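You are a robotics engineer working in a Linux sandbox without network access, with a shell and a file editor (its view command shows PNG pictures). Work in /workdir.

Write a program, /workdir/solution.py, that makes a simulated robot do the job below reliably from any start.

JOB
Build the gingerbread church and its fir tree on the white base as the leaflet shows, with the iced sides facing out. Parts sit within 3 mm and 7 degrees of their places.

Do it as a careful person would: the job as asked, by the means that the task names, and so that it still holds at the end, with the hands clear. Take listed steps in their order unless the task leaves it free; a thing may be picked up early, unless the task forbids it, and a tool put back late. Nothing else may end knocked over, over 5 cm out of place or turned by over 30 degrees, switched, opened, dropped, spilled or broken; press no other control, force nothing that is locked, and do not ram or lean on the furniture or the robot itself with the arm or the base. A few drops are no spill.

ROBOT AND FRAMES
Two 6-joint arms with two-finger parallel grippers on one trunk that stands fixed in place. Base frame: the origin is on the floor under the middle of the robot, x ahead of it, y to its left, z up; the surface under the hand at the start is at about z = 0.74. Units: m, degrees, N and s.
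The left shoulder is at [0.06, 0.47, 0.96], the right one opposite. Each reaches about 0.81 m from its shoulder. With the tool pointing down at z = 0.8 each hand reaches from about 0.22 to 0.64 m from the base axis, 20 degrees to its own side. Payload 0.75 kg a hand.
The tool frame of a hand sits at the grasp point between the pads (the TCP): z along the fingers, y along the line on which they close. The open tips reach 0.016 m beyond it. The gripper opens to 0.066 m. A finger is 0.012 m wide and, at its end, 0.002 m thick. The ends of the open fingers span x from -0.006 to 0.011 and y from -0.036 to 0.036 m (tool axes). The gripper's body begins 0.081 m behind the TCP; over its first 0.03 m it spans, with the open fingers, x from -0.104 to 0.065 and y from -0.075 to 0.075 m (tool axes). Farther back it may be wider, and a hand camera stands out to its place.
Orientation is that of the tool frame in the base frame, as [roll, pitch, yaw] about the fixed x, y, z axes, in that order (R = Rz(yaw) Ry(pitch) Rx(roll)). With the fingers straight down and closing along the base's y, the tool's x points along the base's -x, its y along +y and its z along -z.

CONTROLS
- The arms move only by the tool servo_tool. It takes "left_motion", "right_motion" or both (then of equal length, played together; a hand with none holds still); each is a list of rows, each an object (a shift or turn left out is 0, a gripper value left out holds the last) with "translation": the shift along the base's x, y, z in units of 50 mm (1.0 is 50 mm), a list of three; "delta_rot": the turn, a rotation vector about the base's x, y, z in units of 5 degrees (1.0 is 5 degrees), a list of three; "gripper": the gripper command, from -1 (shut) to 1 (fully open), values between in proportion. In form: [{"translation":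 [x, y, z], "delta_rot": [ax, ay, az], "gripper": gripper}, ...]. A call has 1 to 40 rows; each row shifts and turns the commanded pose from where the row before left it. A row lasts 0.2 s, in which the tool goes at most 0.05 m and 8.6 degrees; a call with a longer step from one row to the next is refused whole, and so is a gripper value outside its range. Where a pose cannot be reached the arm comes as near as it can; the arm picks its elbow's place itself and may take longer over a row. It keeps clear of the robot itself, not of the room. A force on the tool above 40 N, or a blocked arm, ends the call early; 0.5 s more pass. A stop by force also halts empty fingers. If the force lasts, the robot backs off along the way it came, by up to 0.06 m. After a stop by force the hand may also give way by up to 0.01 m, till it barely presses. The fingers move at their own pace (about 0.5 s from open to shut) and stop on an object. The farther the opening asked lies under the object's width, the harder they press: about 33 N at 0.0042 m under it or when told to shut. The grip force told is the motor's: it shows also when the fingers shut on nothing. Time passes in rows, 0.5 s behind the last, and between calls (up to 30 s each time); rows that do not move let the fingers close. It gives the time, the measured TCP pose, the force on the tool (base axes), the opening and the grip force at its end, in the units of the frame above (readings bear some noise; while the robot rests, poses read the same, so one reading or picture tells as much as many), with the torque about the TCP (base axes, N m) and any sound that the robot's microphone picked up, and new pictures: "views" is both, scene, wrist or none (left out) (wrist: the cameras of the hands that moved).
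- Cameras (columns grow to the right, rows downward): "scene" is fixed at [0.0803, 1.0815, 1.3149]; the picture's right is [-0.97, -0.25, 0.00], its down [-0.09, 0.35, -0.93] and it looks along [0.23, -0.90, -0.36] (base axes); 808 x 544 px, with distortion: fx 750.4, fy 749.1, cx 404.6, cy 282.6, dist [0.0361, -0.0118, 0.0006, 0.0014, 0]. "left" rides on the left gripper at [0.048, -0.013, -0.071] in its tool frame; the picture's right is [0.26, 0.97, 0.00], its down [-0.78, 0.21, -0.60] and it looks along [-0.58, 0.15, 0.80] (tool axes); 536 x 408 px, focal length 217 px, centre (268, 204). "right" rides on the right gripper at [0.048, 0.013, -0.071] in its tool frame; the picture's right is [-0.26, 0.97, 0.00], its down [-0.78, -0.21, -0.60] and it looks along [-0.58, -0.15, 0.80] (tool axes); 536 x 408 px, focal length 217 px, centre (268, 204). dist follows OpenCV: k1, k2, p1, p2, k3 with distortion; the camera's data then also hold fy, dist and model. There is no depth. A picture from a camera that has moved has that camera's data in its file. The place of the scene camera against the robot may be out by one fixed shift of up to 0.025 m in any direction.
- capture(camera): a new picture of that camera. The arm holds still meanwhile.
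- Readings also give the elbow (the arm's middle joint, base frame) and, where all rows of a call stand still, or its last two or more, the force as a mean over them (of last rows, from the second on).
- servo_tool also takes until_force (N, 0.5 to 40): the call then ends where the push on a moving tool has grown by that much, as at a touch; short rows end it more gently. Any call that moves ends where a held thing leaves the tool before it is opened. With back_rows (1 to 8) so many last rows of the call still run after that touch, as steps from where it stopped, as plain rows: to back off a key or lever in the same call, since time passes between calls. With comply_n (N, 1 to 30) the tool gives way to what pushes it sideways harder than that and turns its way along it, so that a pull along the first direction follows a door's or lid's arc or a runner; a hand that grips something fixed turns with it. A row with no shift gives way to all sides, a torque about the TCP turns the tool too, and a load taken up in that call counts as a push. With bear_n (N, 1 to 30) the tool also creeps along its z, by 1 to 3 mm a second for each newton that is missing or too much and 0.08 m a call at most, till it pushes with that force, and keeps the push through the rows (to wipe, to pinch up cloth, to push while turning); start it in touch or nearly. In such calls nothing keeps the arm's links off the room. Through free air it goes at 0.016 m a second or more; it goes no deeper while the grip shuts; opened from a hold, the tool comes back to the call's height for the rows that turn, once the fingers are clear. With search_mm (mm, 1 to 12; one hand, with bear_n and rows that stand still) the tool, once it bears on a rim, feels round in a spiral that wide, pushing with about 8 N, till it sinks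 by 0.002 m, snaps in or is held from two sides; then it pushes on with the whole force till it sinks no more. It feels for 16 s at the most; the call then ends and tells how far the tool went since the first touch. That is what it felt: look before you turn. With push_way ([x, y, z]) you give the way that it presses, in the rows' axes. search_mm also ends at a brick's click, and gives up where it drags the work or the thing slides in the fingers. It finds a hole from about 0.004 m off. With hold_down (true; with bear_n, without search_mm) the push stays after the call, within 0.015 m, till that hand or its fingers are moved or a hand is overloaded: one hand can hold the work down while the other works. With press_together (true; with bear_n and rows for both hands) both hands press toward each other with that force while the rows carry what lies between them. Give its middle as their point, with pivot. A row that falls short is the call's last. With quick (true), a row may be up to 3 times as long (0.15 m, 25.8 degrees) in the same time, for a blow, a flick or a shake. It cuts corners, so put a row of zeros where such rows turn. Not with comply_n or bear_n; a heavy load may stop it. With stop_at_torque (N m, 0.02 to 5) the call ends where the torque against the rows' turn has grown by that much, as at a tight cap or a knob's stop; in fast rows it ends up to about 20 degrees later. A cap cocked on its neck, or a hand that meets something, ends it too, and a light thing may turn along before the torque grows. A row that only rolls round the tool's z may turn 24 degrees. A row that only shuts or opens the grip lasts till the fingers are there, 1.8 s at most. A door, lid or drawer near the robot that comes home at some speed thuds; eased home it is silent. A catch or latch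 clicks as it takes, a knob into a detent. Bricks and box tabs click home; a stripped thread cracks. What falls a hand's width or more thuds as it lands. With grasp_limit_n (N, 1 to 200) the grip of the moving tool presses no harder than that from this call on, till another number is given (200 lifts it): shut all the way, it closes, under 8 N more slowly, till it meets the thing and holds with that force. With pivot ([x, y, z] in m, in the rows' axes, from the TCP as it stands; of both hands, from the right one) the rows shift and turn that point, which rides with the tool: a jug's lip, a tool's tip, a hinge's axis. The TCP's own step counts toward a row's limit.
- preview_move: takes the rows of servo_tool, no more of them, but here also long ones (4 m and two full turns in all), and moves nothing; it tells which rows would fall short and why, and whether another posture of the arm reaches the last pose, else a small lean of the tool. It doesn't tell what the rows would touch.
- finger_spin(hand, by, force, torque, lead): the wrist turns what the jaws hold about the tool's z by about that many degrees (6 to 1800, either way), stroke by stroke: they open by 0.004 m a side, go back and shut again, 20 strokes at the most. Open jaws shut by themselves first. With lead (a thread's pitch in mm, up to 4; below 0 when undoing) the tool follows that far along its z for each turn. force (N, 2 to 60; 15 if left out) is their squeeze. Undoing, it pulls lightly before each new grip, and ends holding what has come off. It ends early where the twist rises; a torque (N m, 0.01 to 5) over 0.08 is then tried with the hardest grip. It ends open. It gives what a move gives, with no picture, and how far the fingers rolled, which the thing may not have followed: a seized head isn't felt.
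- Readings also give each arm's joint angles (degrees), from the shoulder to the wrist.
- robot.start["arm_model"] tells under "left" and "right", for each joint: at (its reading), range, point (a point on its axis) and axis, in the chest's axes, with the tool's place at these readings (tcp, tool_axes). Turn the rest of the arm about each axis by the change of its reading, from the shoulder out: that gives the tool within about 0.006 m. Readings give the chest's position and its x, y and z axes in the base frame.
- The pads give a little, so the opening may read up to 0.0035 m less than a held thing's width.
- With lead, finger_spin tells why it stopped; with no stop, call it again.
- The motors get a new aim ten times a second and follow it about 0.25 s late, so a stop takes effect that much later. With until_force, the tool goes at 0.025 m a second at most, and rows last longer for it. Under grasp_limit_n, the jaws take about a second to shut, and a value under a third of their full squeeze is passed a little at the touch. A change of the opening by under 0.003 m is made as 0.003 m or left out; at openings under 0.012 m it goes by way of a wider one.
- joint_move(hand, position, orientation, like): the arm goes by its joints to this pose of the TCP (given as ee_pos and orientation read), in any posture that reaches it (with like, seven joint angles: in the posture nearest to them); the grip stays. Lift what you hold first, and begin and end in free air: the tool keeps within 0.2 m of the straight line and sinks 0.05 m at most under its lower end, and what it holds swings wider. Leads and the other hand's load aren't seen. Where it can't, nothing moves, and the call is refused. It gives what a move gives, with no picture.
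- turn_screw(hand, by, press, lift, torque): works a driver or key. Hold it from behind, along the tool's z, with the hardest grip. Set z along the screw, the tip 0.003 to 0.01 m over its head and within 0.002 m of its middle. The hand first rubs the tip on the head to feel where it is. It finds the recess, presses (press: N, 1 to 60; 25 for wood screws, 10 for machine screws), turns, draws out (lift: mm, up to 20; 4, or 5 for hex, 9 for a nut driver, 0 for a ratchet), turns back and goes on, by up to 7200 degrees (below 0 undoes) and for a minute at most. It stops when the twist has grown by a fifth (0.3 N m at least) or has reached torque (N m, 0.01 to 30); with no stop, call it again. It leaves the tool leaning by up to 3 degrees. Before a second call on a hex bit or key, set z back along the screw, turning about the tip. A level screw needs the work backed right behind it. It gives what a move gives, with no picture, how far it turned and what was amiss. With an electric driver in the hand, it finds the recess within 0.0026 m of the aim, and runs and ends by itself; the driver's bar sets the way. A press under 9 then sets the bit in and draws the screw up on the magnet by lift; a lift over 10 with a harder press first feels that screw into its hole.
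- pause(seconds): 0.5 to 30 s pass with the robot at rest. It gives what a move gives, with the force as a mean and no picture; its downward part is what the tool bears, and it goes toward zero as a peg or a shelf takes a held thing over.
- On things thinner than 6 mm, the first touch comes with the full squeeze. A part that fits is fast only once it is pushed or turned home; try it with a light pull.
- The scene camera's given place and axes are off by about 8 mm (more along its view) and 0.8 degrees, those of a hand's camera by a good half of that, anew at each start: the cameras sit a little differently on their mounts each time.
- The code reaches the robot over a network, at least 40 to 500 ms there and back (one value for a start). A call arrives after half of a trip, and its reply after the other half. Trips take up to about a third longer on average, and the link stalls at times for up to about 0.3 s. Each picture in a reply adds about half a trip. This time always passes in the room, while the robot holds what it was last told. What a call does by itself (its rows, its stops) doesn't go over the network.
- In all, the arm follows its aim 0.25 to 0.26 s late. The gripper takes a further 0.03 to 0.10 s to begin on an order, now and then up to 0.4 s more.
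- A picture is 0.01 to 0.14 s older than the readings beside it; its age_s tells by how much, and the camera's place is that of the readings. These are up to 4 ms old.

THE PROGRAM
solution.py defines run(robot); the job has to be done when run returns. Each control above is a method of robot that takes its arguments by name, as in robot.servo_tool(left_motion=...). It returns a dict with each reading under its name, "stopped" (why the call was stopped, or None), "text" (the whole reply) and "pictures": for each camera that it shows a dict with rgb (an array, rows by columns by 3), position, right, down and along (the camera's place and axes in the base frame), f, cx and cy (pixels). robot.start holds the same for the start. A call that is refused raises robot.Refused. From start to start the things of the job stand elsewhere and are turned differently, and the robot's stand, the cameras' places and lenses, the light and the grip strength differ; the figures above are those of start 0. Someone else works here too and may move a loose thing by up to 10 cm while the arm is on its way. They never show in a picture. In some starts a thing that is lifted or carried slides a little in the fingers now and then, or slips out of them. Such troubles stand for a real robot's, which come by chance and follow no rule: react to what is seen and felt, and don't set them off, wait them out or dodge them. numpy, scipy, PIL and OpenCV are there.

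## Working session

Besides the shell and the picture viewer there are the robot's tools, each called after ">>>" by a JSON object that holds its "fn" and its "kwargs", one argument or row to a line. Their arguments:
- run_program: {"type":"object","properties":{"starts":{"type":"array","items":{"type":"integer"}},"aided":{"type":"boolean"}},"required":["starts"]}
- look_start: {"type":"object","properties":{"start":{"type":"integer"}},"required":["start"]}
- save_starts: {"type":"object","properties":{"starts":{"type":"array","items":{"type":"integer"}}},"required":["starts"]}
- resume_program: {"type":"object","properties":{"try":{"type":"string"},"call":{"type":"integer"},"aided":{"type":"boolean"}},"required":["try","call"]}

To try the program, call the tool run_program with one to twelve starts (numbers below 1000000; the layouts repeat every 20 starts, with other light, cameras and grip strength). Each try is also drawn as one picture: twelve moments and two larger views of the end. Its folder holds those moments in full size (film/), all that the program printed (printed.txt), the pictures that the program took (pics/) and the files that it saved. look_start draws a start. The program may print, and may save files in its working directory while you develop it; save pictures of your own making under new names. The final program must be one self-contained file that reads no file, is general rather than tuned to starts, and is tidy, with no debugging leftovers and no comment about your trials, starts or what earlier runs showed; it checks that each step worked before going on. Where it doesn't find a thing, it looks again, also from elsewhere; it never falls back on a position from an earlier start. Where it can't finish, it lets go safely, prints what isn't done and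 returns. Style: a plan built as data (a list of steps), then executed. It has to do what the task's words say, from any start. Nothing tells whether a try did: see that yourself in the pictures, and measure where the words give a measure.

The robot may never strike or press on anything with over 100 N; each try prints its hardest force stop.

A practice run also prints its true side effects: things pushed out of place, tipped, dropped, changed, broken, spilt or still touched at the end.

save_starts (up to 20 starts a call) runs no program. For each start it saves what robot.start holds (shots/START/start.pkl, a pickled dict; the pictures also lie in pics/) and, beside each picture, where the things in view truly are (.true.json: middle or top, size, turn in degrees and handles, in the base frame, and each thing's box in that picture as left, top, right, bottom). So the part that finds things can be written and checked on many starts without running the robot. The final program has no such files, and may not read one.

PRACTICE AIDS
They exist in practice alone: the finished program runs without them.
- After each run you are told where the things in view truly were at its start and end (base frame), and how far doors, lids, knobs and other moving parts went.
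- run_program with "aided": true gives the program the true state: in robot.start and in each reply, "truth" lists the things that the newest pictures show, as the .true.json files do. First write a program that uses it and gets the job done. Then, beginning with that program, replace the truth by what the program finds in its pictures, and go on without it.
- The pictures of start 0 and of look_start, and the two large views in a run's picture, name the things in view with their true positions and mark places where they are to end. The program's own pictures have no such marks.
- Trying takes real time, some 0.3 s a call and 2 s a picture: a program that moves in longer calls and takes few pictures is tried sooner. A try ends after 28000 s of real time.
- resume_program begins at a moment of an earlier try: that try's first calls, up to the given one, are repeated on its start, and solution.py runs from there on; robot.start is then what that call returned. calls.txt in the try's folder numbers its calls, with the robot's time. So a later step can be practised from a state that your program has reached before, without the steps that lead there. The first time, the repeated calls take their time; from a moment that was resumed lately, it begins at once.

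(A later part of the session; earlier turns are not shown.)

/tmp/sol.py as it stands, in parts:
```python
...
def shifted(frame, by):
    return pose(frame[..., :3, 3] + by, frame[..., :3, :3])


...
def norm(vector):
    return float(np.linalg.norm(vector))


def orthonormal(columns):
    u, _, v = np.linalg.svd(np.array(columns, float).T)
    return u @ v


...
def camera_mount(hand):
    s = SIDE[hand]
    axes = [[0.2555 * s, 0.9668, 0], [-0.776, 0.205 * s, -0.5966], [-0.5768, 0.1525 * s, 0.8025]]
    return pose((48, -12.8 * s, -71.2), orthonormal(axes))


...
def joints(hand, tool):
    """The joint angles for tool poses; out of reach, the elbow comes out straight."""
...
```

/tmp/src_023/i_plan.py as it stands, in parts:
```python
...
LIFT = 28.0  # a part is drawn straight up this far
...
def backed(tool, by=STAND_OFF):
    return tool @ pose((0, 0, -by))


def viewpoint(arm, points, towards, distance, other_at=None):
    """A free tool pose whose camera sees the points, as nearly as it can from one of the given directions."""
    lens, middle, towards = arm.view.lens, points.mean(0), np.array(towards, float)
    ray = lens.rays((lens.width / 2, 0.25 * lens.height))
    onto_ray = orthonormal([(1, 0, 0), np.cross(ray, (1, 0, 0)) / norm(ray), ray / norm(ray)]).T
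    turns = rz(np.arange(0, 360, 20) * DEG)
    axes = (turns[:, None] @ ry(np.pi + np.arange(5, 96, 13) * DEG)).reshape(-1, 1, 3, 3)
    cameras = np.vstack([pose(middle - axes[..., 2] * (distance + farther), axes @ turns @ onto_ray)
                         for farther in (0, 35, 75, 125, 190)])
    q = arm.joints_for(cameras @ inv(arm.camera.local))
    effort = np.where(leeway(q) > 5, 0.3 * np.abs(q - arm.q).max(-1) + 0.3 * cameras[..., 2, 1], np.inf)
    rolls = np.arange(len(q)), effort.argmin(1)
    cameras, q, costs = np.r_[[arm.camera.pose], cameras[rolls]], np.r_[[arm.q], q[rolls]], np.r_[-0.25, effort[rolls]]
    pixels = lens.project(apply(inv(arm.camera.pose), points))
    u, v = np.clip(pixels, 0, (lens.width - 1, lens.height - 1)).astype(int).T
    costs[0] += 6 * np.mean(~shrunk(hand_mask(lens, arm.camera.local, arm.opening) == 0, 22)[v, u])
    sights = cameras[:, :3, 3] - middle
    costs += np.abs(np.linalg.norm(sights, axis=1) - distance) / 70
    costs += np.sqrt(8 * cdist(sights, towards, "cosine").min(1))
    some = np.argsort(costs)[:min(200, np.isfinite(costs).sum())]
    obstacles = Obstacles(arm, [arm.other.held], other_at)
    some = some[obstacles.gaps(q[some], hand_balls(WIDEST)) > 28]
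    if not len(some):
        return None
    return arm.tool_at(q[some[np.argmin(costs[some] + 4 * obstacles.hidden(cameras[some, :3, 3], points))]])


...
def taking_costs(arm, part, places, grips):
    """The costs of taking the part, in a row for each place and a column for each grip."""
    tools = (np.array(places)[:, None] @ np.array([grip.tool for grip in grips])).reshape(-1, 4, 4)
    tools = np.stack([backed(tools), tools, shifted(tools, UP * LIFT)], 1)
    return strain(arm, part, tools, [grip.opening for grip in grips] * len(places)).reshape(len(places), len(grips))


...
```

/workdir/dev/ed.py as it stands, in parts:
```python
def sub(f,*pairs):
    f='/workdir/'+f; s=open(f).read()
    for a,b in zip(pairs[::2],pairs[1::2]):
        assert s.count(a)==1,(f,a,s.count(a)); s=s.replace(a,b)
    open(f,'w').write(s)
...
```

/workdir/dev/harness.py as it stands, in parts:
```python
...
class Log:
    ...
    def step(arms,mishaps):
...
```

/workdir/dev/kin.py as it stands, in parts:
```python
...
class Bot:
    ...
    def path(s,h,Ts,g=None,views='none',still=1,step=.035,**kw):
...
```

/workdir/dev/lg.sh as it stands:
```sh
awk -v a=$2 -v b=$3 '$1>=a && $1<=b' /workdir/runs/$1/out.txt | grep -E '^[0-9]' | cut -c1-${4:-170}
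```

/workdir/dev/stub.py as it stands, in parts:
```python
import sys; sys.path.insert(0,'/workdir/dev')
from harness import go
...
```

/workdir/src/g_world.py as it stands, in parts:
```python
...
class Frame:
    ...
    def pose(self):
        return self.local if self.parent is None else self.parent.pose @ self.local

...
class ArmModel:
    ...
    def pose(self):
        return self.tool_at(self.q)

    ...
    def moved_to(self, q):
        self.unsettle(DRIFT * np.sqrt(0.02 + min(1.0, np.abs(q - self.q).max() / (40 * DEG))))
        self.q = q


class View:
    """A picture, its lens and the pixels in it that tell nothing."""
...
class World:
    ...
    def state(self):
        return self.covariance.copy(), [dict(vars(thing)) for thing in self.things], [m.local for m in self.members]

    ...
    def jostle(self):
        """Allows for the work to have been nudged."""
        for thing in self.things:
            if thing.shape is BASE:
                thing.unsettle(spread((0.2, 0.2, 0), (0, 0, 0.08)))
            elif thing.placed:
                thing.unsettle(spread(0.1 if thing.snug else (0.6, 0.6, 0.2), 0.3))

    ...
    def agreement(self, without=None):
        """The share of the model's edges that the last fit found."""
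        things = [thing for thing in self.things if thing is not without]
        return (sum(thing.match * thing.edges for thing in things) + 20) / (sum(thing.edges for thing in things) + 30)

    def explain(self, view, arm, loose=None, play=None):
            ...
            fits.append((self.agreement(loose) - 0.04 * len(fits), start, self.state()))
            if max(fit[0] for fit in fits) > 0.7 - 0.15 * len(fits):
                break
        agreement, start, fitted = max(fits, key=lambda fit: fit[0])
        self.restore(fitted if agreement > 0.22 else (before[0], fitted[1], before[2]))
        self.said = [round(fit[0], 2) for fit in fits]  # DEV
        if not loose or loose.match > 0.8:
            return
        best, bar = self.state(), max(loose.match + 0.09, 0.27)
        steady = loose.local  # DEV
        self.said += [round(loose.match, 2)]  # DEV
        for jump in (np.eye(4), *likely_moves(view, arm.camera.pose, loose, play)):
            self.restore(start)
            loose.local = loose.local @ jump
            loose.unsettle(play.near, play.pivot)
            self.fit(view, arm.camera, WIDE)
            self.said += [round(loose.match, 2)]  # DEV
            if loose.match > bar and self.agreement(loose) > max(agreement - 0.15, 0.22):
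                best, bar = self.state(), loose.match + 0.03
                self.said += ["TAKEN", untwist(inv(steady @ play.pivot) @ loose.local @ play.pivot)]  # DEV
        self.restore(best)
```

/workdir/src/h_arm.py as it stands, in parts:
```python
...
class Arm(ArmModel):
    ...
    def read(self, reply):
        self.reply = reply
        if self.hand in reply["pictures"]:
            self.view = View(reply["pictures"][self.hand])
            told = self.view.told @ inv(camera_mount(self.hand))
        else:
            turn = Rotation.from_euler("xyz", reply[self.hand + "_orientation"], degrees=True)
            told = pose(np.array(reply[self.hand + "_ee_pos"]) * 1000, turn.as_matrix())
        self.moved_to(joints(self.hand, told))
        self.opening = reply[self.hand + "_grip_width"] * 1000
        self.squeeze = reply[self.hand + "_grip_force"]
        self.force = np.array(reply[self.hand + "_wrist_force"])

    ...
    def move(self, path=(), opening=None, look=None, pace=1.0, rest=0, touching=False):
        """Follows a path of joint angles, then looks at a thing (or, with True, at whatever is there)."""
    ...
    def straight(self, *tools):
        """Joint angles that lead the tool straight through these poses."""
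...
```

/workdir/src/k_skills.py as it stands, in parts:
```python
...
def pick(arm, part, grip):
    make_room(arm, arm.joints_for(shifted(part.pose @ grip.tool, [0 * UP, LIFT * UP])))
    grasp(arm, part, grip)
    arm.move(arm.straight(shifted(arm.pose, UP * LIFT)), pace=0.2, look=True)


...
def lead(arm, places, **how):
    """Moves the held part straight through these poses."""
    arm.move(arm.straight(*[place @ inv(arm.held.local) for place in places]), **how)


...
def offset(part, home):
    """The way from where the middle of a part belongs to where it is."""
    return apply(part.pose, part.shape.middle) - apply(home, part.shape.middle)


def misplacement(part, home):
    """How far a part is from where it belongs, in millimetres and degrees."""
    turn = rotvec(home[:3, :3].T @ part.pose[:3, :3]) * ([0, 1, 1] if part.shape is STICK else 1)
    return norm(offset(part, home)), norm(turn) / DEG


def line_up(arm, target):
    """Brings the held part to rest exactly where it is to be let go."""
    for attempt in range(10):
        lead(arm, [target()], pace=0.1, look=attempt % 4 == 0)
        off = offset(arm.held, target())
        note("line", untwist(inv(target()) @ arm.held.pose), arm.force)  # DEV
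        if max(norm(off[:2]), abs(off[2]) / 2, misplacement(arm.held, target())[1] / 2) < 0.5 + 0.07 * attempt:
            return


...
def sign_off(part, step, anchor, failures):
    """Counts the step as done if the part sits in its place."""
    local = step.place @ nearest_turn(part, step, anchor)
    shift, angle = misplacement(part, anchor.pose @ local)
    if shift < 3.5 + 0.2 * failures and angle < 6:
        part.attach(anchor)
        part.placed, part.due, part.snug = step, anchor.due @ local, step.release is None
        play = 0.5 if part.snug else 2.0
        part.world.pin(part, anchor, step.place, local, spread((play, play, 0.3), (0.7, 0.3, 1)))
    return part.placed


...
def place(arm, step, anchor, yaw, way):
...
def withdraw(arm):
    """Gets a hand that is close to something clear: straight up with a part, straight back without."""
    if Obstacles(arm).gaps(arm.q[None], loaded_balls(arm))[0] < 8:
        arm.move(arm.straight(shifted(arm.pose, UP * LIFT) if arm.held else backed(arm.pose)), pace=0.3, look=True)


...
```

```bash
cd /workdir && cat src/e_shapes.py | head -200; cat dev/t58.py dev/ed.py; grep -n "told" src/* dev/harness.py dev/v.py dev/ev.py
```

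```text
from d_match import *  # DEV

# ---------------------------------------------------------------- the shapes of the kit
# A standing part's frame is at the middle of its lower edge: x along it, z up, the icing towards -y.

BROWN, WHITE, TEAL, WOOD = (150, 85, 45), (215, 213, 205), (90, 125, 120), (180, 155, 112)
RED, GREEN, YELLOW, BLUE = (175, 30, 35), (40, 115, 50), (190, 150, 20), (40, 85, 160)
CHOCOLATE, SHADOW, FIR = (58, 42, 38), (130, 128, 122), (58, 102, 58)
THICK, SLOT, TAB = 7.7, 8.7, 12.0  # a plate's thickness, a slot's width, a tab's height
BASE_TOP = 18.0
FLOOR = BASE_TOP - TAB


def rectangle(width, height, x=0.0, y=0.0):
    return np.array([[-1, -1], [1, -1], [1, 1], [-1, 1]]) * [width / 2, height / 2] + [x, y]


def circle(radius, x=0.0, y=0.0):
    angles = np.arange(16) * np.pi / 8
    return np.c_[np.cos(angles), np.sin(angles)] * radius + [x, y]


def mirrored(*half):
    half = np.array(half, float)
    return np.vstack([half, (half[half[:, 0] > 0] * [-1, 1])[::-1]])


def arch(half, sill, spring, tip, x=0.0):
    return mirrored((half, sill), (half, spring), (0.74 * half, 0.44 * spring + 0.56 * tip), (0, tip)) + [x, 0]


def tabbed(tab, *rest):
    return mirrored((tab / 2, 0), (tab / 2, TAB), (rest[0][0], TAB), *rest)


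def inset(loop, by):
    runs = np.roll(loop, -1, 0) - loop
    inward = runs[:, ::-1] * [-1, 1] / np.linalg.norm(runs, axis=1)[:, None]
    before = np.roll(inward, 1, 0)
    return loop + by * (inward + before) / np.maximum(1 + (inward * before).sum(1), 0.4)[:, None]


def lifted(loop, z):
    return np.c_[loop, np.full(len(loop), z)]


def band(lower, upper, colour, rounded=False):
    corners = zip(lower, np.roll(lower, -1, 0), np.roll(upper, -1, 0), upper)
    return [Face([quad], colour, rounded) for quad in corners]


def slab(outline, bottom, top, colour, side=None, pockets=(), floor=0.0, inside=None):
    faces = [Face([lifted(outline, top)] + [lifted(p[::-1], top) for p in pockets], colour),
             Face([lifted(outline[::-1], bottom)], colour)]
    faces += band(lifted(outline, bottom), lifted(outline, top), side or colour)
    for pocket in pockets:
        faces += band(lifted(pocket[::-1], floor), lifted(pocket[::-1], top), inside)
        faces.append(Face([lifted(pocket, floor)], inside))
    return faces


def lathed(profile, colour):
    rings = [lifted(circle(radius), z) for radius, z in profile]
    ends = [Face([rings[-1]], colour, True), Face([rings[0][::-1]], colour, True)]
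    return [face for lower, upper in zip(rings, rings[1:]) for face in band(lower, upper, colour, True)] + ends


def piping(loop, z, height):
    """A line of white icing along a loop."""
    outer, inner = inset(loop, -0.65), inset(loop, 0.65)[::-1]
    sides = [band(lifted(edge, z), lifted(edge, z + height), WHITE) for edge in (outer, inner)]
    return [Face([lifted(outer, z + height), lifted(inner, z + height)], WHITE, True), *sides[0], *sides[1]]


def moved(faces, frame):
    return [Face([apply(frame, loop) for loop in f.loops], f.colour, f.rounded) for f in faces]


def plate(outline, border=None, windows=(), green_above=None, both_sides=False):
    half = THICK / 2
    lines = ([] if border is None else [border]) + [loop for loop, _ in windows]
    patches = windows if green_above is None else [(inset(outline[outline[:, 1] >= green_above], 0.8), FIR)]
    icing = [face for loop in lines for face in piping(loop, half, 0.25 if both_sides else 0.7)]
    icing += [Face([lifted(loop, half + 0.3)], colour) for loop, colour in patches]
    if both_sides:
        icing += moved(icing, pose(rotation=ry(np.pi)))
    return moved(slab(outline, -half, half, BROWN) + icing, pose(rotation=rx(np.pi / 2)))


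def wall(width, height, tab, *windows):
    border = mirrored((width / 2 - 2.9, 15.5), (width / 2 - 2.9, height - 2.5))
    return plate(tabbed(tab, (width / 2, height)), border, windows)


def lattice(z):
    """The roof's border and its crossing lines of icing."""
    faces = piping(rectangle(138, 58), z, 1.1)
    for middle, slope in product(np.arange(-84, 85, 28), (-1, 1)):
        low, high = np.clip([middle - 29, middle + 29], -69, 69)
        bead = slab(rectangle((high - low) * np.sqrt(2), 1.3), 0, 1.1, WHITE)
        faces += moved(bead[0:5:2], at((low + high) / 2, slope * ((low + high) / 2 - middle), z, 45 * slope))
    return faces


def upright(*bands):
    """Boxes (middle, half size) around a plate, from (half width, bottom, top)."""
    return [((0, 0, (low + high) / 2), (half, 4.5, (high - low) / 2)) for half, low, high in bands]


class Shape:
    """How a thing looks, the boxes that enclose it, the stand that it comes on, and if it has a front."""

    def __init__(self, name, faces, boxes, stand=None, raised=0.0, sided=False):
        self.name, self.mesh, self.boxes = name, Mesh(faces), np.array(boxes, float)
        self.stand, self.raised, self.sided = stand, raised, sided
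        self.size = np.maximum(np.ptp(self.mesh.tails, axis=0), 1)
        self.middle = self.mesh.tails.min(0) + self.size / 2


def holder(tab, height=TAB):
    faces = slab(rectangle(tab + 13.8, 28), 0, height, WOOD, (125, 115, 80),
                 [rectangle(tab + 1.2, SLOT)], 0.1, (80, 62, 40))
    return Shape("holder", faces, [((0, 0, height / 2), (tab / 2 + 7, 14, height / 2))])


NAVE, TOWER, TREE = 58.0, -50.0, (-112.0, -45.0)  # where they stand on the base
BASE_SLOTS = [rectangle(SLOT, 31.1, *TREE)] + [slot for k in (-1, 1) for slot in (
    rectangle(SLOT, 57.1, NAVE + 61 * k), rectangle(81.1, SLOT, NAVE, 41 * k),
    rectangle(SLOT, 25.1, TOWER + 23 * k), rectangle(37.1, SLOT, TOWER, 26 * k))]

MAT = Shape("mat", [Face([lifted(rectangle(1400, 2000), 0)], TEAL)], [((0, 0, -50), (700, 1000, 50))])
BASE = Shape(
    "base",
    slab(rectangle(300, 170), 0, BASE_TOP, WHITE, (150, 160, 155), BASE_SLOTS, FLOOR, SHADOW)
    + [Face([lifted(circle(6.1, TOWER, -43 - 15 * k), BASE_TOP + 0.5)], colour)
       for k, colour in enumerate((RED, GREEN, RED))],
    [((0, 0, 9), (150, 85, 9))], sided=True)
GABLE = Shape(
    "gable wall",
    plate(tabbed(56, (44.9, 50.8), (59.2, 58), (65.8, 67.4), (60.2, 70), (54.8, 64.8), (0, 104)),
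          mirrored((42.1, 15.5), (42.1, 70.9), (0, 100.4)),
          [(circle(12, 0, 76.6), RED)] + [(arch(8, 24.5, 41, 54.5, x), GREEN) for x in (-18, 18)]),
    upright((28, 0, 12), (45, 12, 78), (66, 52, 70), (30, 78, 90), (13, 90, 102)), holder(56), sided=True)
LONG_WALL = Shape(
    "long wall",
    wall(112, 70, 80, *[(arch(9, 25.4, 43.1, 58.4, x), colour) for x, colour in ((-33, RED), (0, YELLOW), (33, BLUE))]),
    upright((40, 0, 12), (56, 12, 70)), holder(80), sided=True)
NARROW_WALL = Shape(
    "narrow tower wall",
    wall(42, 127, 24, (arch(8.1, 90.5, 104.4, 117.6), YELLOW), (arch(4.9, 37.5, 57, 65.4), BLUE)),
    upright((12, 0, 12), (21, 12, 127)), holder(24), sided=True)
WIDE_WALL = Shape(
    "wide tower wall",
    wall(54, 127, 36, (arch(8.1, 90.5, 104.4, 117.6), YELLOW), (circle(6.5, 0, 75.7), RED),
         (arch(13, 17.5, 38.5, 60.5), CHOCOLATE)),
    upright((18, 0, 12), (27, 12, 127)), holder(36), sided=True)
ROOF = Shape(
    "roof",
    slab(rectangle(146, 66), 0, 8, BROWN) + lattice(8)
    + lathed([(10.4, 8), (9.8, 18), (8, 23), (3.8, 25)], RED),
    [((0, 0, 4), (73, 33, 4)), ((0, 0, 16), (8, 8, 9))])
STICK = Shape(
    "peppermint stick",
    moved(lathed([(5, -65), (5, 65)], WHITE), pose(rotation=ry(np.pi / 2))),
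    [((0, 0, 0), (65, 4.5, 4.5))],
    Shape("cradle", [face for x in (-45, 45) for face in slab(rectangle(10, 30, x), 0, 12.7, WOOD, (125, 115, 80))],
          [((x, 0, 6.5), (5, 15, 6.5)) for x in (-45, 45)]), raised=13.0)
LID = Shape(
    "tower lid",
    slab(rectangle(57.5, 63.5), 7, 15, BROWN, None, [rectangle(SLOT, 21.1)], 7, (105, 60, 38))
    + piping(rectangle(55.4, 61.4), 15, 0.5) + slab(rectangle(36, 42), 0, 7, BROWN),
    [((0, 0, 11), (29, 32, 4)), ((0, 0, 3.5), (18, 21, 3.5))])
TREE_FOOT = Shape(
    "fir tree foot",
    plate(mirrored((15, 0), (15, 12), (29, 12), (15.5, 33.5), (23.6, 33.5), (12.4, 55), (4.7, 55), (4.7, 34.5)),
          green_above=TAB, both_sides=True),
    upright((15, 0, 12), (29, 12, 22), (23, 22, 42), (17, 42, 55)), holder(30))
TREE_TOP = Shape(
    "fir tree top",
    plate(mirrored((4.7, 23.5), (4.7, 0), (29, 0), (15.5, 21.5), (23.6, 21.5), (12.2, 43.5), (17.6, 43.5), (0, 74)),
          green_above=0, both_sides=True),
    upright((29, 0, 10), (23, 10, 30), (17, 30, 54), (9, 54, 74)), holder(58))
SPIRE_FOOT = Shape(
    "spire foot",
    plate(mirrored((10, 0), (10, 7.5), (25, 7.5), (12.3, 57.5), (4.6, 57.5), (4.6, 32.6)),
          mirrored((22.4, 10), (10.9, 56), (6.3, 56), (6.3, 31.2)), both_sides=True),
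    upright((10, 0, 7.5), (25, 7.5, 30), (19, 30, 57.5)), holder(20, 7.5))
SPIRE_TOP = Shape(
    "spire top",
    plate(mirrored((4.5, 26.6), (4.5, 0), (25, 0), (3.9, 81.2), (3.9, 92.3), (11.8, 92.3), (11.8, 100),
                   (3.9, 100), (3.9, 109)),
          mirrored((6.4, 27.6), (6.4, 2), (22.5, 2), (2, 82), (2, 94.3), (9.9, 94.3), (9.9, 98.4),
                   (2, 98.4), (2, 107.1)), both_sides=True),
    upright((25, 0, 25), (19, 25, 55), (12, 55, 109)), holder(50))
from ev import *
import re
def err(run,i):
    r=load(run,i); s=int(run.split('start')[-1]); o=OFF[s%20]; Bt=at(460+o[0],-50+o[1],750,-90)
    B=[p for sh,p in r['things'] if sh is BASE][0]; sh,p=r['things'][r['focus']]; c=apply(inv(B)@p,centre(sh))
    E=[c-apply(inv(Bt),np.array(t['centre'])*1000) for t in r['truth'] or [] if sh.name in t['name']]
    return (min(E,key=norm) if E else np.full(3,np.nan)),sh.name
if __name__=='__main__':
  for run in sys.argv[1:]:
    for l in open(f'/workdir/runs/{run}/out.txt'):
        if 'TAKEN' not in l: continue
        i=int(re.search(r'#(\d+)',l)[1]); (e,n),(e0,n0)=err(run,i),err(run,i-1)
        j=np.array(re.findall(r'TAKEN \[(.*?)\]',l)[-1].replace('|','').split(),float)
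        if norm(j[:3])<2.5: continue
        head,tail=l.split('|',1); h=head.split()
        print(run[-2:],i,h[2],n[:9].ljust(9),h[-4].rjust(4),re.sub(r' TAKEN \[.*?\]','*',tail.strip()).replace('0.','.').ljust(34),'jump %4.1f'%norm(j[:3]),'err %4.1f -> %4.1f'%(norm(e0) if n==n0 else np.nan,norm(e)),'BAD' if norm(e)>2.8 else '')
def sub(f,*pairs):
    f='/workdir/'+f; s=open(f).read()
    for a,b in zip(pairs[::2],pairs[1::2]):
        assert s.count(a)==1,(f,a,s.count(a)); s=s.replace(a,b)
    open(f,'w').write(s)
def cut(f,a,b,new):
    f='/workdir/'+f; s=open(f).read(); assert s.count(a)==1,(f,a,s.count(a)); i=s.index(a); j=len(s) if b is None else s.index(b,i+1)
    open(f,'w').write(s[:i]+new+s[j:])
src/g_world.py:132:        self.told = pose(np.array(picture["position"]) * 1000,
src/h_arm.py:61:            told = self.view.told @ inv(camera_mount(self.hand))
src/h_arm.py:64:            told = pose(np.array(reply[self.hand + "_ee_pos"]) * 1000, turn.as_matrix())
src/h_arm.py:65:        self.moved_to(joints(self.hand, told))grep: src/__pycache__: Is a directory
```

```bash
cd /workdir && cat src/d_match.py; cat src/a_geom.py
```

```text
from c_render import *  # DEV

# ---------------------------------------------------------------- fitting the model to a picture

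CONTRASTS = np.array([[0.3, 0.55, 0.15], [1.3, -1.1, -0.2], [-0.3, -0.5, 0.8]], np.float32)
STEP = 0.5  # pixels between the samples of a profile across an edge
HALF = 6  # samples on either side of the edge
ALIKE, CLOSE_HUE = 0.42, 0.33  # hues that differ by less count as the same: at an edge, and within a patch
GLARE = 0.6  # pixels by which a bright patch spreads over a black one


def hue(rgb):
    """Colour without brightness."""
    log = np.log(np.maximum(rgb, 0) + 12.0)
    return np.stack([log[..., 0] - log[..., 1], log[..., 2] - log[..., 1]], -1)


def edge_points(rgb, usable, most):
    """Pixels on the edges of a drawing, with the direction across each."""
    contrast = rgb @ CONTRASTS.T
    gx, gy = (cv2.Scharr(contrast, -1, *d, scale=1 / 32) for d in ((1, 0), (0, 1)))
    xx, yy, xy = (np.einsum("ijk,ijk->ij", a, b) for a, b in ((gx, gx), (gy, gy), (gx, gy)))
    power = xx + yy
    v, u = np.nonzero((power > 50) & usable)
    xx, yy, xy = (cv2.GaussianBlur(m, (5, 5), 1.0)[v, u] for m in (xx, yy, xy))
    angle = 0.5 * np.arctan2(2 * xy, xx - yy)
    across = np.c_[np.cos(angle), np.sin(angle)]
    du, dv = np.rint(across).astype(int).T
    keep = (power[v, u] >= power[v + dv, u + du]) & (power[v, u] > power[v - dv, u - du])
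    keep = np.nonzero(keep & (np.hypot(xx - yy, 2 * xy) > 0.6 * (xx + yy)))[0]
    keep = np.random.default_rng(0).permutation(keep)[:most]
    return np.c_[u, v][keep], across[keep]


def profiles(image, pixels, across, half):
    at = pixels[:, None] + (np.arange(-half, half + 1) * STEP)[:, None] * across[:, None]
    return cv2.remap(image, at.astype(np.float32), None, cv2.INTER_CUBIC, borderMode=cv2.BORDER_REPLICATE)


def slide(drawn, seen, reach):
    """Where along each seen profile the drawn one fits best (pixels), and how well (up to 1)."""
    window = np.exp(-0.5 * ((np.arange(2 * HALF) - HALF + 0.5) / 3.6) ** 2).astype(np.float32)
    want, have = (np.diff(p @ CONTRASTS.T, axis=1) for p in (drawn, seen))
    weighted = want * window[:, None]
    own = (weighted * want).sum((1, 2))[:, None]
    count = 2 * reach + 1
    power = (have * have).sum(2)
    cross = np.stack([np.einsum("ijk,ijk->i", weighted, have[:, k:k + 2 * HALF]) for k in range(count)], 1)
    other = np.stack([power[:, k:k + 2 * HALF] @ window for k in range(count)], 1)
    likeness = cross / np.sqrt(own * (other + 0.04 * own) + 1e-6)
    want_hue, have_hue = hue(drawn), hue(seen)
    dough = np.minimum(want_hue[:, 2, :1], want_hue[:, -3, :1]) > 0.35  # on both sides: either may be the lighter
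    likeness = np.where(dough, np.maximum(likeness, -0.9 * likeness), likeness)
    wrong = sum(np.linalg.norm(have_hue[:, k:k + count] - want_hue[:, k, None], axis=2) for k in (2, 2 * HALF - 2))
    score = likeness - 0.6 * np.maximum(wrong - 0.3, 0)
    best = np.argmax(score - 0.12 * np.linspace(-1, 1, count) ** 2, 1)
    rows, inner = np.arange(len(best)), np.clip(best, 1, count - 2)
    before, here, after = (likeness[rows, inner + k] for k in (-1, 0, 1))
    fine = np.clip(0.5 * (after - before) / np.maximum(2 * here - before - after, 1e-3), -1, 1)
    return (inner + fine - reach) * STEP, np.where(best == inner, score[rows, best], 0)


def backdrop(rgb, free, ground):
    """What lies behind the things, continued from the free pixels around them."""
    blend = np.dstack([rgb * free[..., None], free]).astype(np.float32)
    blend = cv2.blur(blend, (13, 13)) + 0.02 * cv2.blur(blend, (41, 41)) + np.float32(1e-4 * np.r_[ground, 1])
    return blend[..., :3] / blend[..., 3:]


def balanced(rgb, drawn, where):
    """The picture with the brightness and the colour cast of the drawing."""
    seen, drawn = rgb[where][::5], drawn[where][::5]
    ratio = ((seen + 2) / (drawn + 2))[np.linalg.norm(hue(seen) - hue(drawn), axis=1) < ALIKE]
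    ratio = np.vstack([ratio[(ratio[:, 1] > 0.4) & (ratio[:, 1] < 2.2)], np.ones((9, 3), np.float32)])
    return rgb / (np.median(ratio / ratio[:, 1:2], 0) * np.median(ratio[:, 1]))


def shrunk(mask, by):
    return cv2.erode(mask.astype(np.uint8), np.ones((2 * by + 1,) * 2, np.uint8), borderValue=0) > 0


class Matches:
    """Edge points of the model (in their body's frame) and the line in the picture where each lies.

    The first body is the ground: it is replaced by what the picture shows.
    """

    def __init__(self, rgb, hidden, lens, camera, bodies, reach, scale=1.0, fineness=3, most=6000):
        small = lens.scaled(scale)
        size = (small.width, small.height)
        rgb = cv2.resize(rgb.astype(np.float32), size, interpolation=cv2.INTER_AREA)
        hidden = cv2.resize(hidden.astype(np.float32), size, interpolation=cv2.INTER_AREA) > 0
        if scale < 1:
            rgb = cv2.GaussianBlur(rgb, (5, 5), 0.55)
        drawing = Drawing(small, camera, bodies, fineness)
        free = shrunk(drawing.owner <= 0, int(reach) + 1)
        rgb = balanced(rgb, drawing.rgb, ~hidden & (drawing.owner > 0))
        drawn = cv2.GaussianBlur(drawing.over(backdrop(rgb, free & ~hidden, drawing.ground)), (5, 5), 0.65)
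        pixels, across = edge_points(drawn, shrunk(~hidden, 2) & ~shrunk(drawing.owner <= 0, 1), most)
        if len(pixels) == 0:
            pixels, across = np.full((1, 2), 3), np.array([[1.0, 0.0]])
        steps = int(reach / STEP)
        wanted = profiles(drawn, pixels, across, HALF)
        offset, self.score = slide(wanted, profiles(rgb, pixels, across, HALF + steps), steps)
        before, after = wanted[:, HALF - 3].sum(1), wanted[:, HALF + 3].sum(1)
        offset += GLARE * scale * (after - before) / (after + before + 1)
        beside = np.rint(pixels[:, None] + np.array([0, -1, 1, -1.8, 1.8])[:, None] * across[:, None]).astype(int)
        near = drawing.nearness[beside[..., 1], beside[..., 0]]
        u, v = beside[np.arange(len(beside)), np.argmax(near * [1, 0.997, 0.997, 0.985, 0.985], 1)].T
        self.body = np.maximum(drawing.owner[v, u], 0)
        world = apply(camera, small.rays(pixels) / np.maximum(drawing.nearness[v, u], 1e-4)[:, None])
        back = np.array([inv(place) for _, place in bodies])[self.body]
        self.points = np.einsum("nij,nj->ni", back[:, :3, :3], world) + back[:, :3, 3]
        self.seen = (pixels + offset[:, None] * across + 0.5) / scale - 0.5
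        self.across, self.sides = across, wanted[:, [HALF - 3, HALF + 3]]
        self.lens, self.picture = small, np.dstack([rgb, ~hidden]).astype(np.float32)
        self.miss = offset / scale  # DEV
        shown = (drawing.owner > 0) & ~hidden
        own, bare = (np.linalg.norm(hue(rgb[shown]) - hue(colour), axis=1) for colour in (drawn[shown], drawing.ground))
        alike = own < np.minimum(ALIKE, 2 * bare)
        self.area, self.alike = (np.bincount(drawing.owner[shown], w, len(bodies)) / scale ** 2 for w in (None, alike))

    def likeness(self, some, places):
        """For each pose of their body against the camera, how well some of the edges are found there (up to 1)."""
        pixels = self.lens.project(apply(places, self.points[some])).astype(np.float32)
        aside = np.float32(3 * STEP * self.across[some])
        seen = [cv2.remap(self.picture, pixels + k * aside, None, cv2.INTER_LINEAR) for k in (-1, 1)]
        drawn = self.sides[some].swapaxes(0, 1)
        want, have = ((after - before)[..., :3] @ CONTRASTS.T for before, after in (drawn, seen))
        own, other = (want * want).sum(-1), (have * have).sum(-1)
        parallel = np.maximum((want * have).sum(-1), 0) ** 2 / (own * (other + 0.2 * own) + 1)
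        alike = sum(np.linalg.norm(hue(a) - hue(b), axis=-1) < ALIKE for a, b in zip(seen, drawn)) / 2
        return np.where(np.minimum(*seen)[..., 3] > 0.9, parallel * alike, 0.2).mean(1)
from collections import namedtuple
from contextlib import suppress
from copy import copy
from functools import cache, partial
from itertools import islice, product

import cv2
import numpy as np
from scipy.spatial import Delaunay, KDTree
from scipy.spatial.distance import cdist
from scipy.spatial.transform import Rotation

cv2.setNumThreads(1)

# ---------------------------------------------------------------- geometry
# Lengths are in millimetres and angles in radians; a pose is a 4 x 4 matrix.

DEG = np.pi / 180
HOOK = [lambda *a: None] * 3  # DEV
note = lambda *a: HOOK[0](*a)  # DEV
UP = np.array([0.0, 0.0, 1.0])


def about(axis, angle):
    """Rotation matrices about a coordinate axis, for one angle or many."""
    i, j = (axis + 1) % 3, (axis + 2) % 3
    out = np.zeros(np.shape(angle) + (3, 3))
    out[..., axis, axis] = 1
    out[..., i, i] = out[..., j, j] = np.cos(angle)
    out[..., j, i], out[..., i, j] = np.sin(angle), -np.sin(angle)
    return out


rx, ry, rz = (partial(about, axis) for axis in range(3))


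def rot(vector):
    return cv2.Rodrigues(vector)[0] if vector.ndim == 1 else Rotation.from_rotvec(vector).as_matrix()


def rotvec(matrix):
    return Rotation.from_matrix(matrix).as_rotvec()


def pose(position=(0, 0, 0), rotation=np.eye(3)):
    out = np.zeros(np.broadcast_shapes(np.shape(position)[:-1], np.shape(rotation)[:-2]) + (4, 4))
    out[..., :3, :3], out[..., :3, 3], out[..., 3, 3] = rotation, position, 1
    return out


def at(x, y, z=0.0, yaw=0.0):
    """An upright pose; the yaw is in degrees."""
    return pose((x, y, z), rz(yaw * DEG))


def inv(frame):
    return pose(-frame[:3, :3].T @ frame[:3, 3], frame[:3, :3].T)


def apply(frame, points):
    turned = np.asarray(points, float) @ np.swapaxes(frame[..., :3, :3], -1, -2)
    return turned + (frame[:3, 3] if frame.ndim == 2 else frame[..., None, :3, 3])


def shifted(frame, by):
    return pose(frame[..., :3, 3] + by, frame[..., :3, :3])


def twist(step):
    """The pose made of a shift and a rotation vector."""
    return pose(step[..., :3], rot(step[..., 3:]))


def untwist(frame):
    return np.r_[frame[:3, 3], rotvec(frame[:3, :3])]


def gap(a, b):
    """Shift and turn that lead from pose b to pose a, in the outer axes."""
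    return np.r_[a[:3, 3] - b[:3, 3], rotvec(a[:3, :3] @ b[:3, :3].T)]


def yaw_of(frame):
    return np.arctan2(frame[1, 0], frame[0, 0])


def norm(vector):
    return float(np.linalg.norm(vector))


def orthonormal(columns):
    u, _, v = np.linalg.svd(np.array(columns, float).T)
    return u @ v


def spread(shift, turn):
    """Six standard deviations, from millimetres and degrees."""
    return np.r_[np.broadcast_to(shift, 3), np.broadcast_to(turn, 3) * DEG].astype(float)
```

```bash
cd /workdir && cat > dev/t59.py <<'E'
import glob,re,numpy as np
R=[]
for f in sorted(glob.glob('runs/0[12][0-9]_*/out.txt')):
    if int(f[5:8])<18: continue
    L=open(f).read().split('\n')
    for i,l in enumerate(L):
        if re.match(r'\d+ seen \[',l):
            m=[];j=i-1
            while ' #' in L[j]:
                h=L[j].split('|')[0].split(); m.append((float(h[-3]),int(h[-4]))); name=' '.join(h[4:-4]); j-=1
            z=float(l.split('[')[1].split()[2].strip('|'))
            last='peck' not in L[i+1] and 'hover' not in L[i+1]
            R.append((max(a for a,b in m[:2]),z,last,f[5:16],l.split()[0],name,m[:2]))
for r in sorted(R)[:14]: print(*r)
print(len(R))
for r in sorted(R,key=lambda r:r[1])[:12]: print(*r)
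E
python dev/t59.py
```

```text
0.03 0.93 True 024_start46 446 spire top [(0.03, 416)]
0.06 10.07 False 020_start40 303 narrow tower wall [(0.06, 800)]
0.36 0.49 True 024_start52 126 long wall [(0.36, 1210)]
0.37 0.47 True 024_start52 461 spire foot [(0.37, 83)]
0.37 6.72 False 021_start33 462 narrow tower wall [(0.37, 208)]
0.38 0.41 True 018_start1/ 256 tower lid [(0.38, 1073)]
0.38 6.36 False 021_start33 747 narrow tower wall [(0.38, 219)]
0.38 6.72 False 021_start33 751 narrow tower wall [(0.38, 185), (0.0, 431)]
0.38 6.97 False 021_start33 766 narrow tower wall [(0.38, 195)]
0.4 5.98 False 021_start33 248 narrow tower wall [(0.4, 192)]
0.4 6.14 False 021_start33 390 narrow tower wall [(0.4, 205)]
0.4 6.62 True 021_start33 564 narrow tower wall [(0.4, 205)]
0.41 0.21 True 019_start32 342 spire foot [(0.41, 103)]
0.42 0.21 True 024_start46 116 narrow tower wall [(0.42, 202)]
278
0.76 -8.12 True 024_start46 375 spire foot [(0.01, 262), (0.76, 135)]
0.93 -1.09 True 024_start46 398 fir tree top [(0.93, 28)]
0.44 -1.05 True 019_start22 110 narrow tower wall [(0.44, 181)]
0.79 -0.81 True 021_start23 339 spire foot [(0.79, 326)]
0.86 -0.79 True 024_start52 261 wide tower wall [(0.86, 174), (0.77, 594)]
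0.87 -0.78 True 019_start22 287 fir tree foot [(0.87, 99)]
0.86 -0.7 True 021_start23 378 spire top [(0.86, 471)]
0.89 -0.62 True 019_start22 26 gable wall [(0.89, 726)]
0.89 -0.6 True 023_start45 343 fir tree foot [(0.89, 81)]
0.5 -0.6 True 023_start45 359 spire foot [(0.5, 332)]
0.78 -0.6 True 024_start52 275 roof [(0.78, 3325)]
0.92 -0.59 True 023_start45 31 gable wall [(0.92, 540)]
```

```bash
cd /workdir && bash dev/lg.sh 024_start46 358 388 200; echo ...; bash dev/lg.sh 024_start46 430 456 200 | grep -v "seen [a-z]"
```

```text
358 shut 3.10 7.30 19.90
360 shut 3.46 7.30 18.90
361 #152 l t1036/1928 spire foot 490 0.38 3766 0.92 | 0.73 0.38 0.40 0.41
363 #153 l t1045/1948 spire foot 404 0.28 3799 0.91 | 0.71 0.28 0.32 0.00
366 #154 r t1055/1968 spire foot 301 0.60 1293 0.92 | 0.81 0.43 0.60 TAKEN [0.68 0.14 1.08 | -1.24 2.51 -0.69] 0.45
367 #155 l t1058/1975 spire foot 392 0.28 3796 0.93 | 0.69 0.11 0.28 TAKEN [-1.08 -0.15 -1.09 | 0.85 -3.26 0.69] 0.25 0.00
368 #156 r t1061/1983 spire foot 282 0.57 1277 0.92 | 0.82 0.41 0.57 TAKEN [0.51 0.24 1.18 | -1.09 2.41 -0.46] 0.40
369 #157 l t1064/1991 spire foot 382 0.11 3832 0.94 | 0.69 0.11 0.24 0.24 0.00
369 above [3.31 -1.43 12.59 | -0.94 -3.58 0.20]
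370 hover [-0.7  0.1 -1.1] [ 10.3 -11.2   0.7]
371 peck 0 [ 0. -0.] [0.20 0.34 3.26 | 0.22 0.11 -0.14] 4.00 [ 1.6 -3.   2.7] 18.50
372 peck 0 [ 0. -0.] [-0.36 0.72 0.85 | 0.40 0.32 -0.06] -0.24 [ 0.  -0.7  3.5] 19.40
373 peck 0 [ 0. -0.] [-0.75 0.86 -0.36 | 0.50 0.43 -0.17] -2.50 [ 1.2 -2.9  6.4] 19.00
374 #158 r t1073/2012 spire foot 135 0.76 945 0.96 | 0.80 0.55 0.54 0.76 TAKEN [-0.16 0.01 6.51 | 0.32 -0.66 -0.04]
375 #159 l t1076/2025 spire foot 262 0.01 2959 0.91 | 0.57 0.01 0.03 0.01 0.02
375 seen [-2.45 0.03 -8.12 | 0.94 1.06 -0.23]
375 EVENT skew spire foot [-2.1 -1.9  0. ]
376 #160 l t1081/2042 spire foot 377 0.30 3780 0.93 | 0.65 0.00 0.00 0.30 TAKEN [-0.47 -0.15 -8.66 | 1.16 5.57 0.02] 0.00
376 line [2.59 0.79 9.26 | 1.33 -5.07 -0.53] [ 0.4 -0.1 -4.4]
377 line [0.53 -0.59 2.07 | 0.05 -0.40 0.11] [  9.2 -10.6   1.6]
378 line [-0.73 0.37 0.88 | 0.23 0.41 0.01] [ 4.2 -4.1  8.1]
380 #161 l t1090/2063 spire foot 400 0.32 2903 0.91 | 0.69 0.32 0.31 0.10
381 #162 r t1094/2069 spire foot 545 0.62 2569 0.95 | 0.82 0.46 0.62 TAKEN [0.19 -0.25 -0.39 | 0.36 -0.32 0.61] 0.49
381 PLACED spire foot [0.33 0.27 -0.52 | 0.66 0.13 0.47] [-0.1 -1.2 -0.5]
381 STEP 14 fir tree top
381 transfer 1.1 fir tree top left [ 0.  0. 55.] t10
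382 #163 l t1104/2085 fir tree top 224 0.80 1620 0.97 | 0.81 0.69 0.76 0.80 TAKEN [-0.78 -0.91 2.63 | -0.90 0.22 -0.45]
383 #164 l t1108/2091 fir tree top 245 0.67 2488 0.97 | 0.80 0.67 0.62 0.35
383 grasp [-1.25 0.75 1.54 | -0.42 0.35 -0.14]
386 shut 1.35 7.70 3.10
387 #165 l t1115/2106 fir tree top 164 0.40 1755 0.99 | 0.83 0.40 0.46 0.47
388 #166 l t1123/2124 fir tree top 169 0.73 1881 0.98 | 0.54 0.50 0.63 0.73 TAKEN [-0.28 0.01 0.46 | 0.28 0.12 1.32] 0.73
...
430 #181 l t1248/2405 spire top 463 0.39 3072 0.96 | 0.50 0.48 0.39 0.34 0.38
431 #182 l t1252/2413 spire top 821 0.35 6337 0.95 | 0.35 0.33 0.29 0.35 0.37 0.24
431 grasp [-0.49 1.38 2.50 | 0.24 -0.14 0.20]
433 shut 3.10 7.50 21.00
434 #183 l t1260/2429 spire top 619 0.26 6062 0.95 | 0.50 0.50 0.26 0.34 0.00
435 #184 l t1270/2451 spire top 578 0.37 5445 0.94 | 0.60 0.37 0.28 0.02
438 #185 r t1280/2474 spire top 895 0.67 4642 0.98 | 0.57 0.67 0.73 0.73
438 above [0.47 -0.48 54.12 | -0.22 -0.25 0.32]
439 hover [ 1.7 -4.1 12.9] [ 0.6 -1.5 13. ]
440 hover [-0.7  1.  -3.3] [1.8 0.  6. ]
441 hover [-1.7  2.4 -5.9] [ 9.2 -8.1 -1. ]
442 hover [-1.6  1.9 -4.6] [ 6.3 -5.2 -1.5]
443 peck 0 [ 0. -0.] [1.14 0.22 15.42 | 0.15 -0.20 0.03] 19.50 [ 12.8 -10.2   1.8] 12.10
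444 peck 0 [ 0. -0.] [1.70 -0.26 5.81 | 0.15 -0.20 0.01] 8.41 [-0.1 -0.5  4.1] 12.50
445 peck 0 [ 0. -0.] [-1.98 -0.66 1.43 | -0.14 0.49 0.19] -1.19 [ 4.1 -4.6  9.9] 12.60
446 #186 r t1294/2518 spire top 416 0.03 1808 0.57 | 0.56 0.03 0.00 0.03 0.00
446 seen [-2.01 -0.18 0.93 | -0.13 0.49 0.10]
447 #187 l t1298/2533 spire top 571 0.03 5964 0.88 | 0.30 0.27 0.23 0.03 0.00 0.04 0.02
447 line [-0.69 -0.09 -0.99 | 0.03 0.08 -0.03] [-6.9  5.  -1.7]
448 line [-0.25 -0.56 0.19 | -0.04 0.01 0.00] [ 1.6 -1.1 -4.1]
449 line [0.65 0.06 -1.51 | 0.06 -0.09 0.08] [ 2.9 -2.1 -2.6]
450 line [0.49 -0.31 1.98 | -0.03 -0.10 0.19] [ 0.1  0.2 -5. ]
451 #188 l t1305/2551 spire top 557 0.01 5956 0.89 | 0.29 0.25 0.21 0.01 0.00 0.03 0.04
451 line [0.52 0.06 -1.70 | 0.16 0.00 0.05] [ 3.  -1.7  2.7]
452 line [0.46 0.76 0.03 | 0.04 -0.16 -0.31] [ 0.4 -0.7 -4.5]
454 #189 l t1313/2573 spire top 471 0.00 3289 0.71 | 0.40 0.36 0.33 0.00 0.00 0.03 0.01
455 #190 r t1318/2581 spire top 933 0.02 3852 0.63 | 0.66 0.02 0.01 0.01 0.00
455 PLACED spire top [2.62 0.10 1.69 | 0.35 -0.28 0.10] [-0.7  0.3  1.4]
455 TROUBLE the spire top is not where it was
456 #191 l t1323/2589 spire top 272 0.01 1702 0.82 | 0.44 0.39
```

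```bash
cd /workdir && cat dev/v.py; python dev/v.py 024_start46 153 159 && echo ok
```

```text
"""v.py RUN [-3] ids: overlays of logged looks"""
from harness import *
def load(run,i): return pickle.load(open(glob.glob(f'/workdir/runs/{run}')[0]+'/L/%03d.pkl'%i,'rb'))
class T:
    def __init__(s,sh,p): s.shape,s.pose=sh,p
if __name__=='__main__':
    a=sys.argv[2:]; three='-3' in a; ims=[]; run=sys.argv[1]
    for i in a:
        if i=='-3': continue
        if '_' in i: run=i; continue
        r=load(run,int(i)); v=r['view']; B=[(s.mesh,p) for s,p in r['things']]
        if three:
            d=Drawing(v.lens,r['cam'],B,3); m=Matches(v.rgb,v.hidden,v.lens,r['cam'],B,2,1,3,6000)
            im=v.rgb.copy(); good=(m.score>.62)&(np.abs(m.miss)<.6); p=np.rint(m.seen).astype(int); im[p[:,1],p[:,0]]=np.where(good[:,None],[0,255,0],np.where((m.score>.62)[:,None],[255,255,0],[255,0,255]))
            ims+=[v.rgb,d.rgb.astype(np.uint8),im]
        else: ims.append(overlay(v,r['cam'],[T(*t) for t in r['things']]))
    mont(ims,cols=3)
ok
```

View /tmp/m.png

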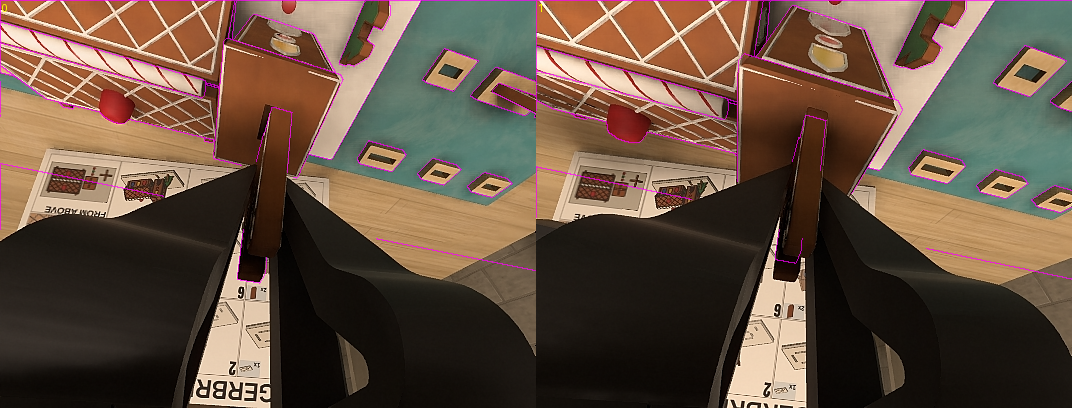

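```bash
cd /workdir && rm -rf /tmp/src_024 && cp -r src /tmp/src_024 && cat > /tmp/e.py <<'E'
import sys; sys.path.insert(0,'/workdir/dev')
from ed import *
sub('src/h_arm.py','''            self.view = View(reply["pictures"][self.hand])
            told = self.view.told @ inv(camera_mount(self.hand))
        else:
            turn = Rotation.from_euler("xyz", reply[self.hand + "_orientation"], degrees=True)
            told = pose(np.array(reply[self.hand + "_ee_pos"]) * 1000, turn.as_matrix())
        self.moved_to(joints(self.hand, told))
''','''            self.view = View(reply["pictures"][self.hand])
        turn = Rotation.from_euler("xyz", reply[self.hand + "_orientation"], degrees=True)
        self.moved_to(joints(self.hand, pose(np.array(reply[self.hand + "_ee_pos"]) * 1000, turn.as_matrix())))
''')
sub('src/g_world.py','''        self.told = pose(np.array(picture["position"]) * 1000,
                         orthonormal([picture[axis] for axis in ("right", "down", "along")]))
''','',
'''        best, bar = self.state(), max(loose.match + 0.09, 0.27)
''','''        best, bar, count = self.state(), max(loose.match + 0.09, 0.27), 1.15 * loose.match * loose.edges + 15
''',
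'''            if loose.match > bar and self.agreement(loose) > max(agreement - 0.15, 0.22):''',
'''            if loose.match > max(bar, count / (loose.edges + 1)) and self.agreement(loose) > max(agreement - 0.15, 0.22):''')
sub('src/i_plan.py','''def viewpoint(''','''def raised(tool, part):
    """The tool's pose once it has drawn the part up and out; the halved parts reach deepest into each other."""
    return shifted(tool, UP * LIFT * (2 if part.shape in (TREE_TOP, SPIRE_TOP) else 1))


def viewpoint(''','''np.stack([backed(tools), tools, shifted(tools, UP * LIFT)], 1)''','''np.stack([backed(tools), tools, raised(tools, part)], 1)''')
sub('src/k_skills.py','''    arm.move(arm.straight(shifted(arm.pose, UP * LIFT)), pace=0.2, look=True)''','''    arm.move(arm.straight(raised(arm.pose, part)), pace=0.2, look=True)''',
'''shifted(arm.pose, UP * LIFT) if arm.held''','''raised(arm.pose, arm.held) if arm.held''',
'''    shift, angle = misplacement(part, anchor.pose @ local)
    if shift < 3.5 + 0.2 * failures and angle < 6:
''','''    off = offset(part, anchor.pose @ local) * (1 if step.release is None else (0.55, 0.55, 1))
    if norm(off) < 3.5 + 0.2 * failures and misplacement(part, anchor.pose @ local)[1] < 6:
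''','''"""Counts the step as done if the part sits in its place."""''','''"""Counts the step as done if the part sits in its place; one with play may yet be slid sideways."""''',
'''    for attempt in range(10):
        lead(arm, [target()]''','''    for attempt in range(10):
        arm.world.jostle()
        lead(arm, [target()]''')
E
python /tmp/e.py && awk 'length>120{print FILENAME": "FNR}' src/*.py; grep -n "told" dev/*.py | head -20
```

```text
src/g_world.py: 373
src/j_find.py: 164
src/k_skills.py: 226
dev/t10.py:9:    a=A[v['hand']]; view=View(v['c']); a.moved_to(joints(a.hand,view.told@inv(camera_mount(a.hand)))); view.hide_fingers(a.camera.local,66)
dev/t15.py:8:    T=[View(r['pictures']['left']).told@inv(camera_mount('left')) for r in X]; q=np.array([joints('left',t) for t in T])/DEG; q-=q[0]
```

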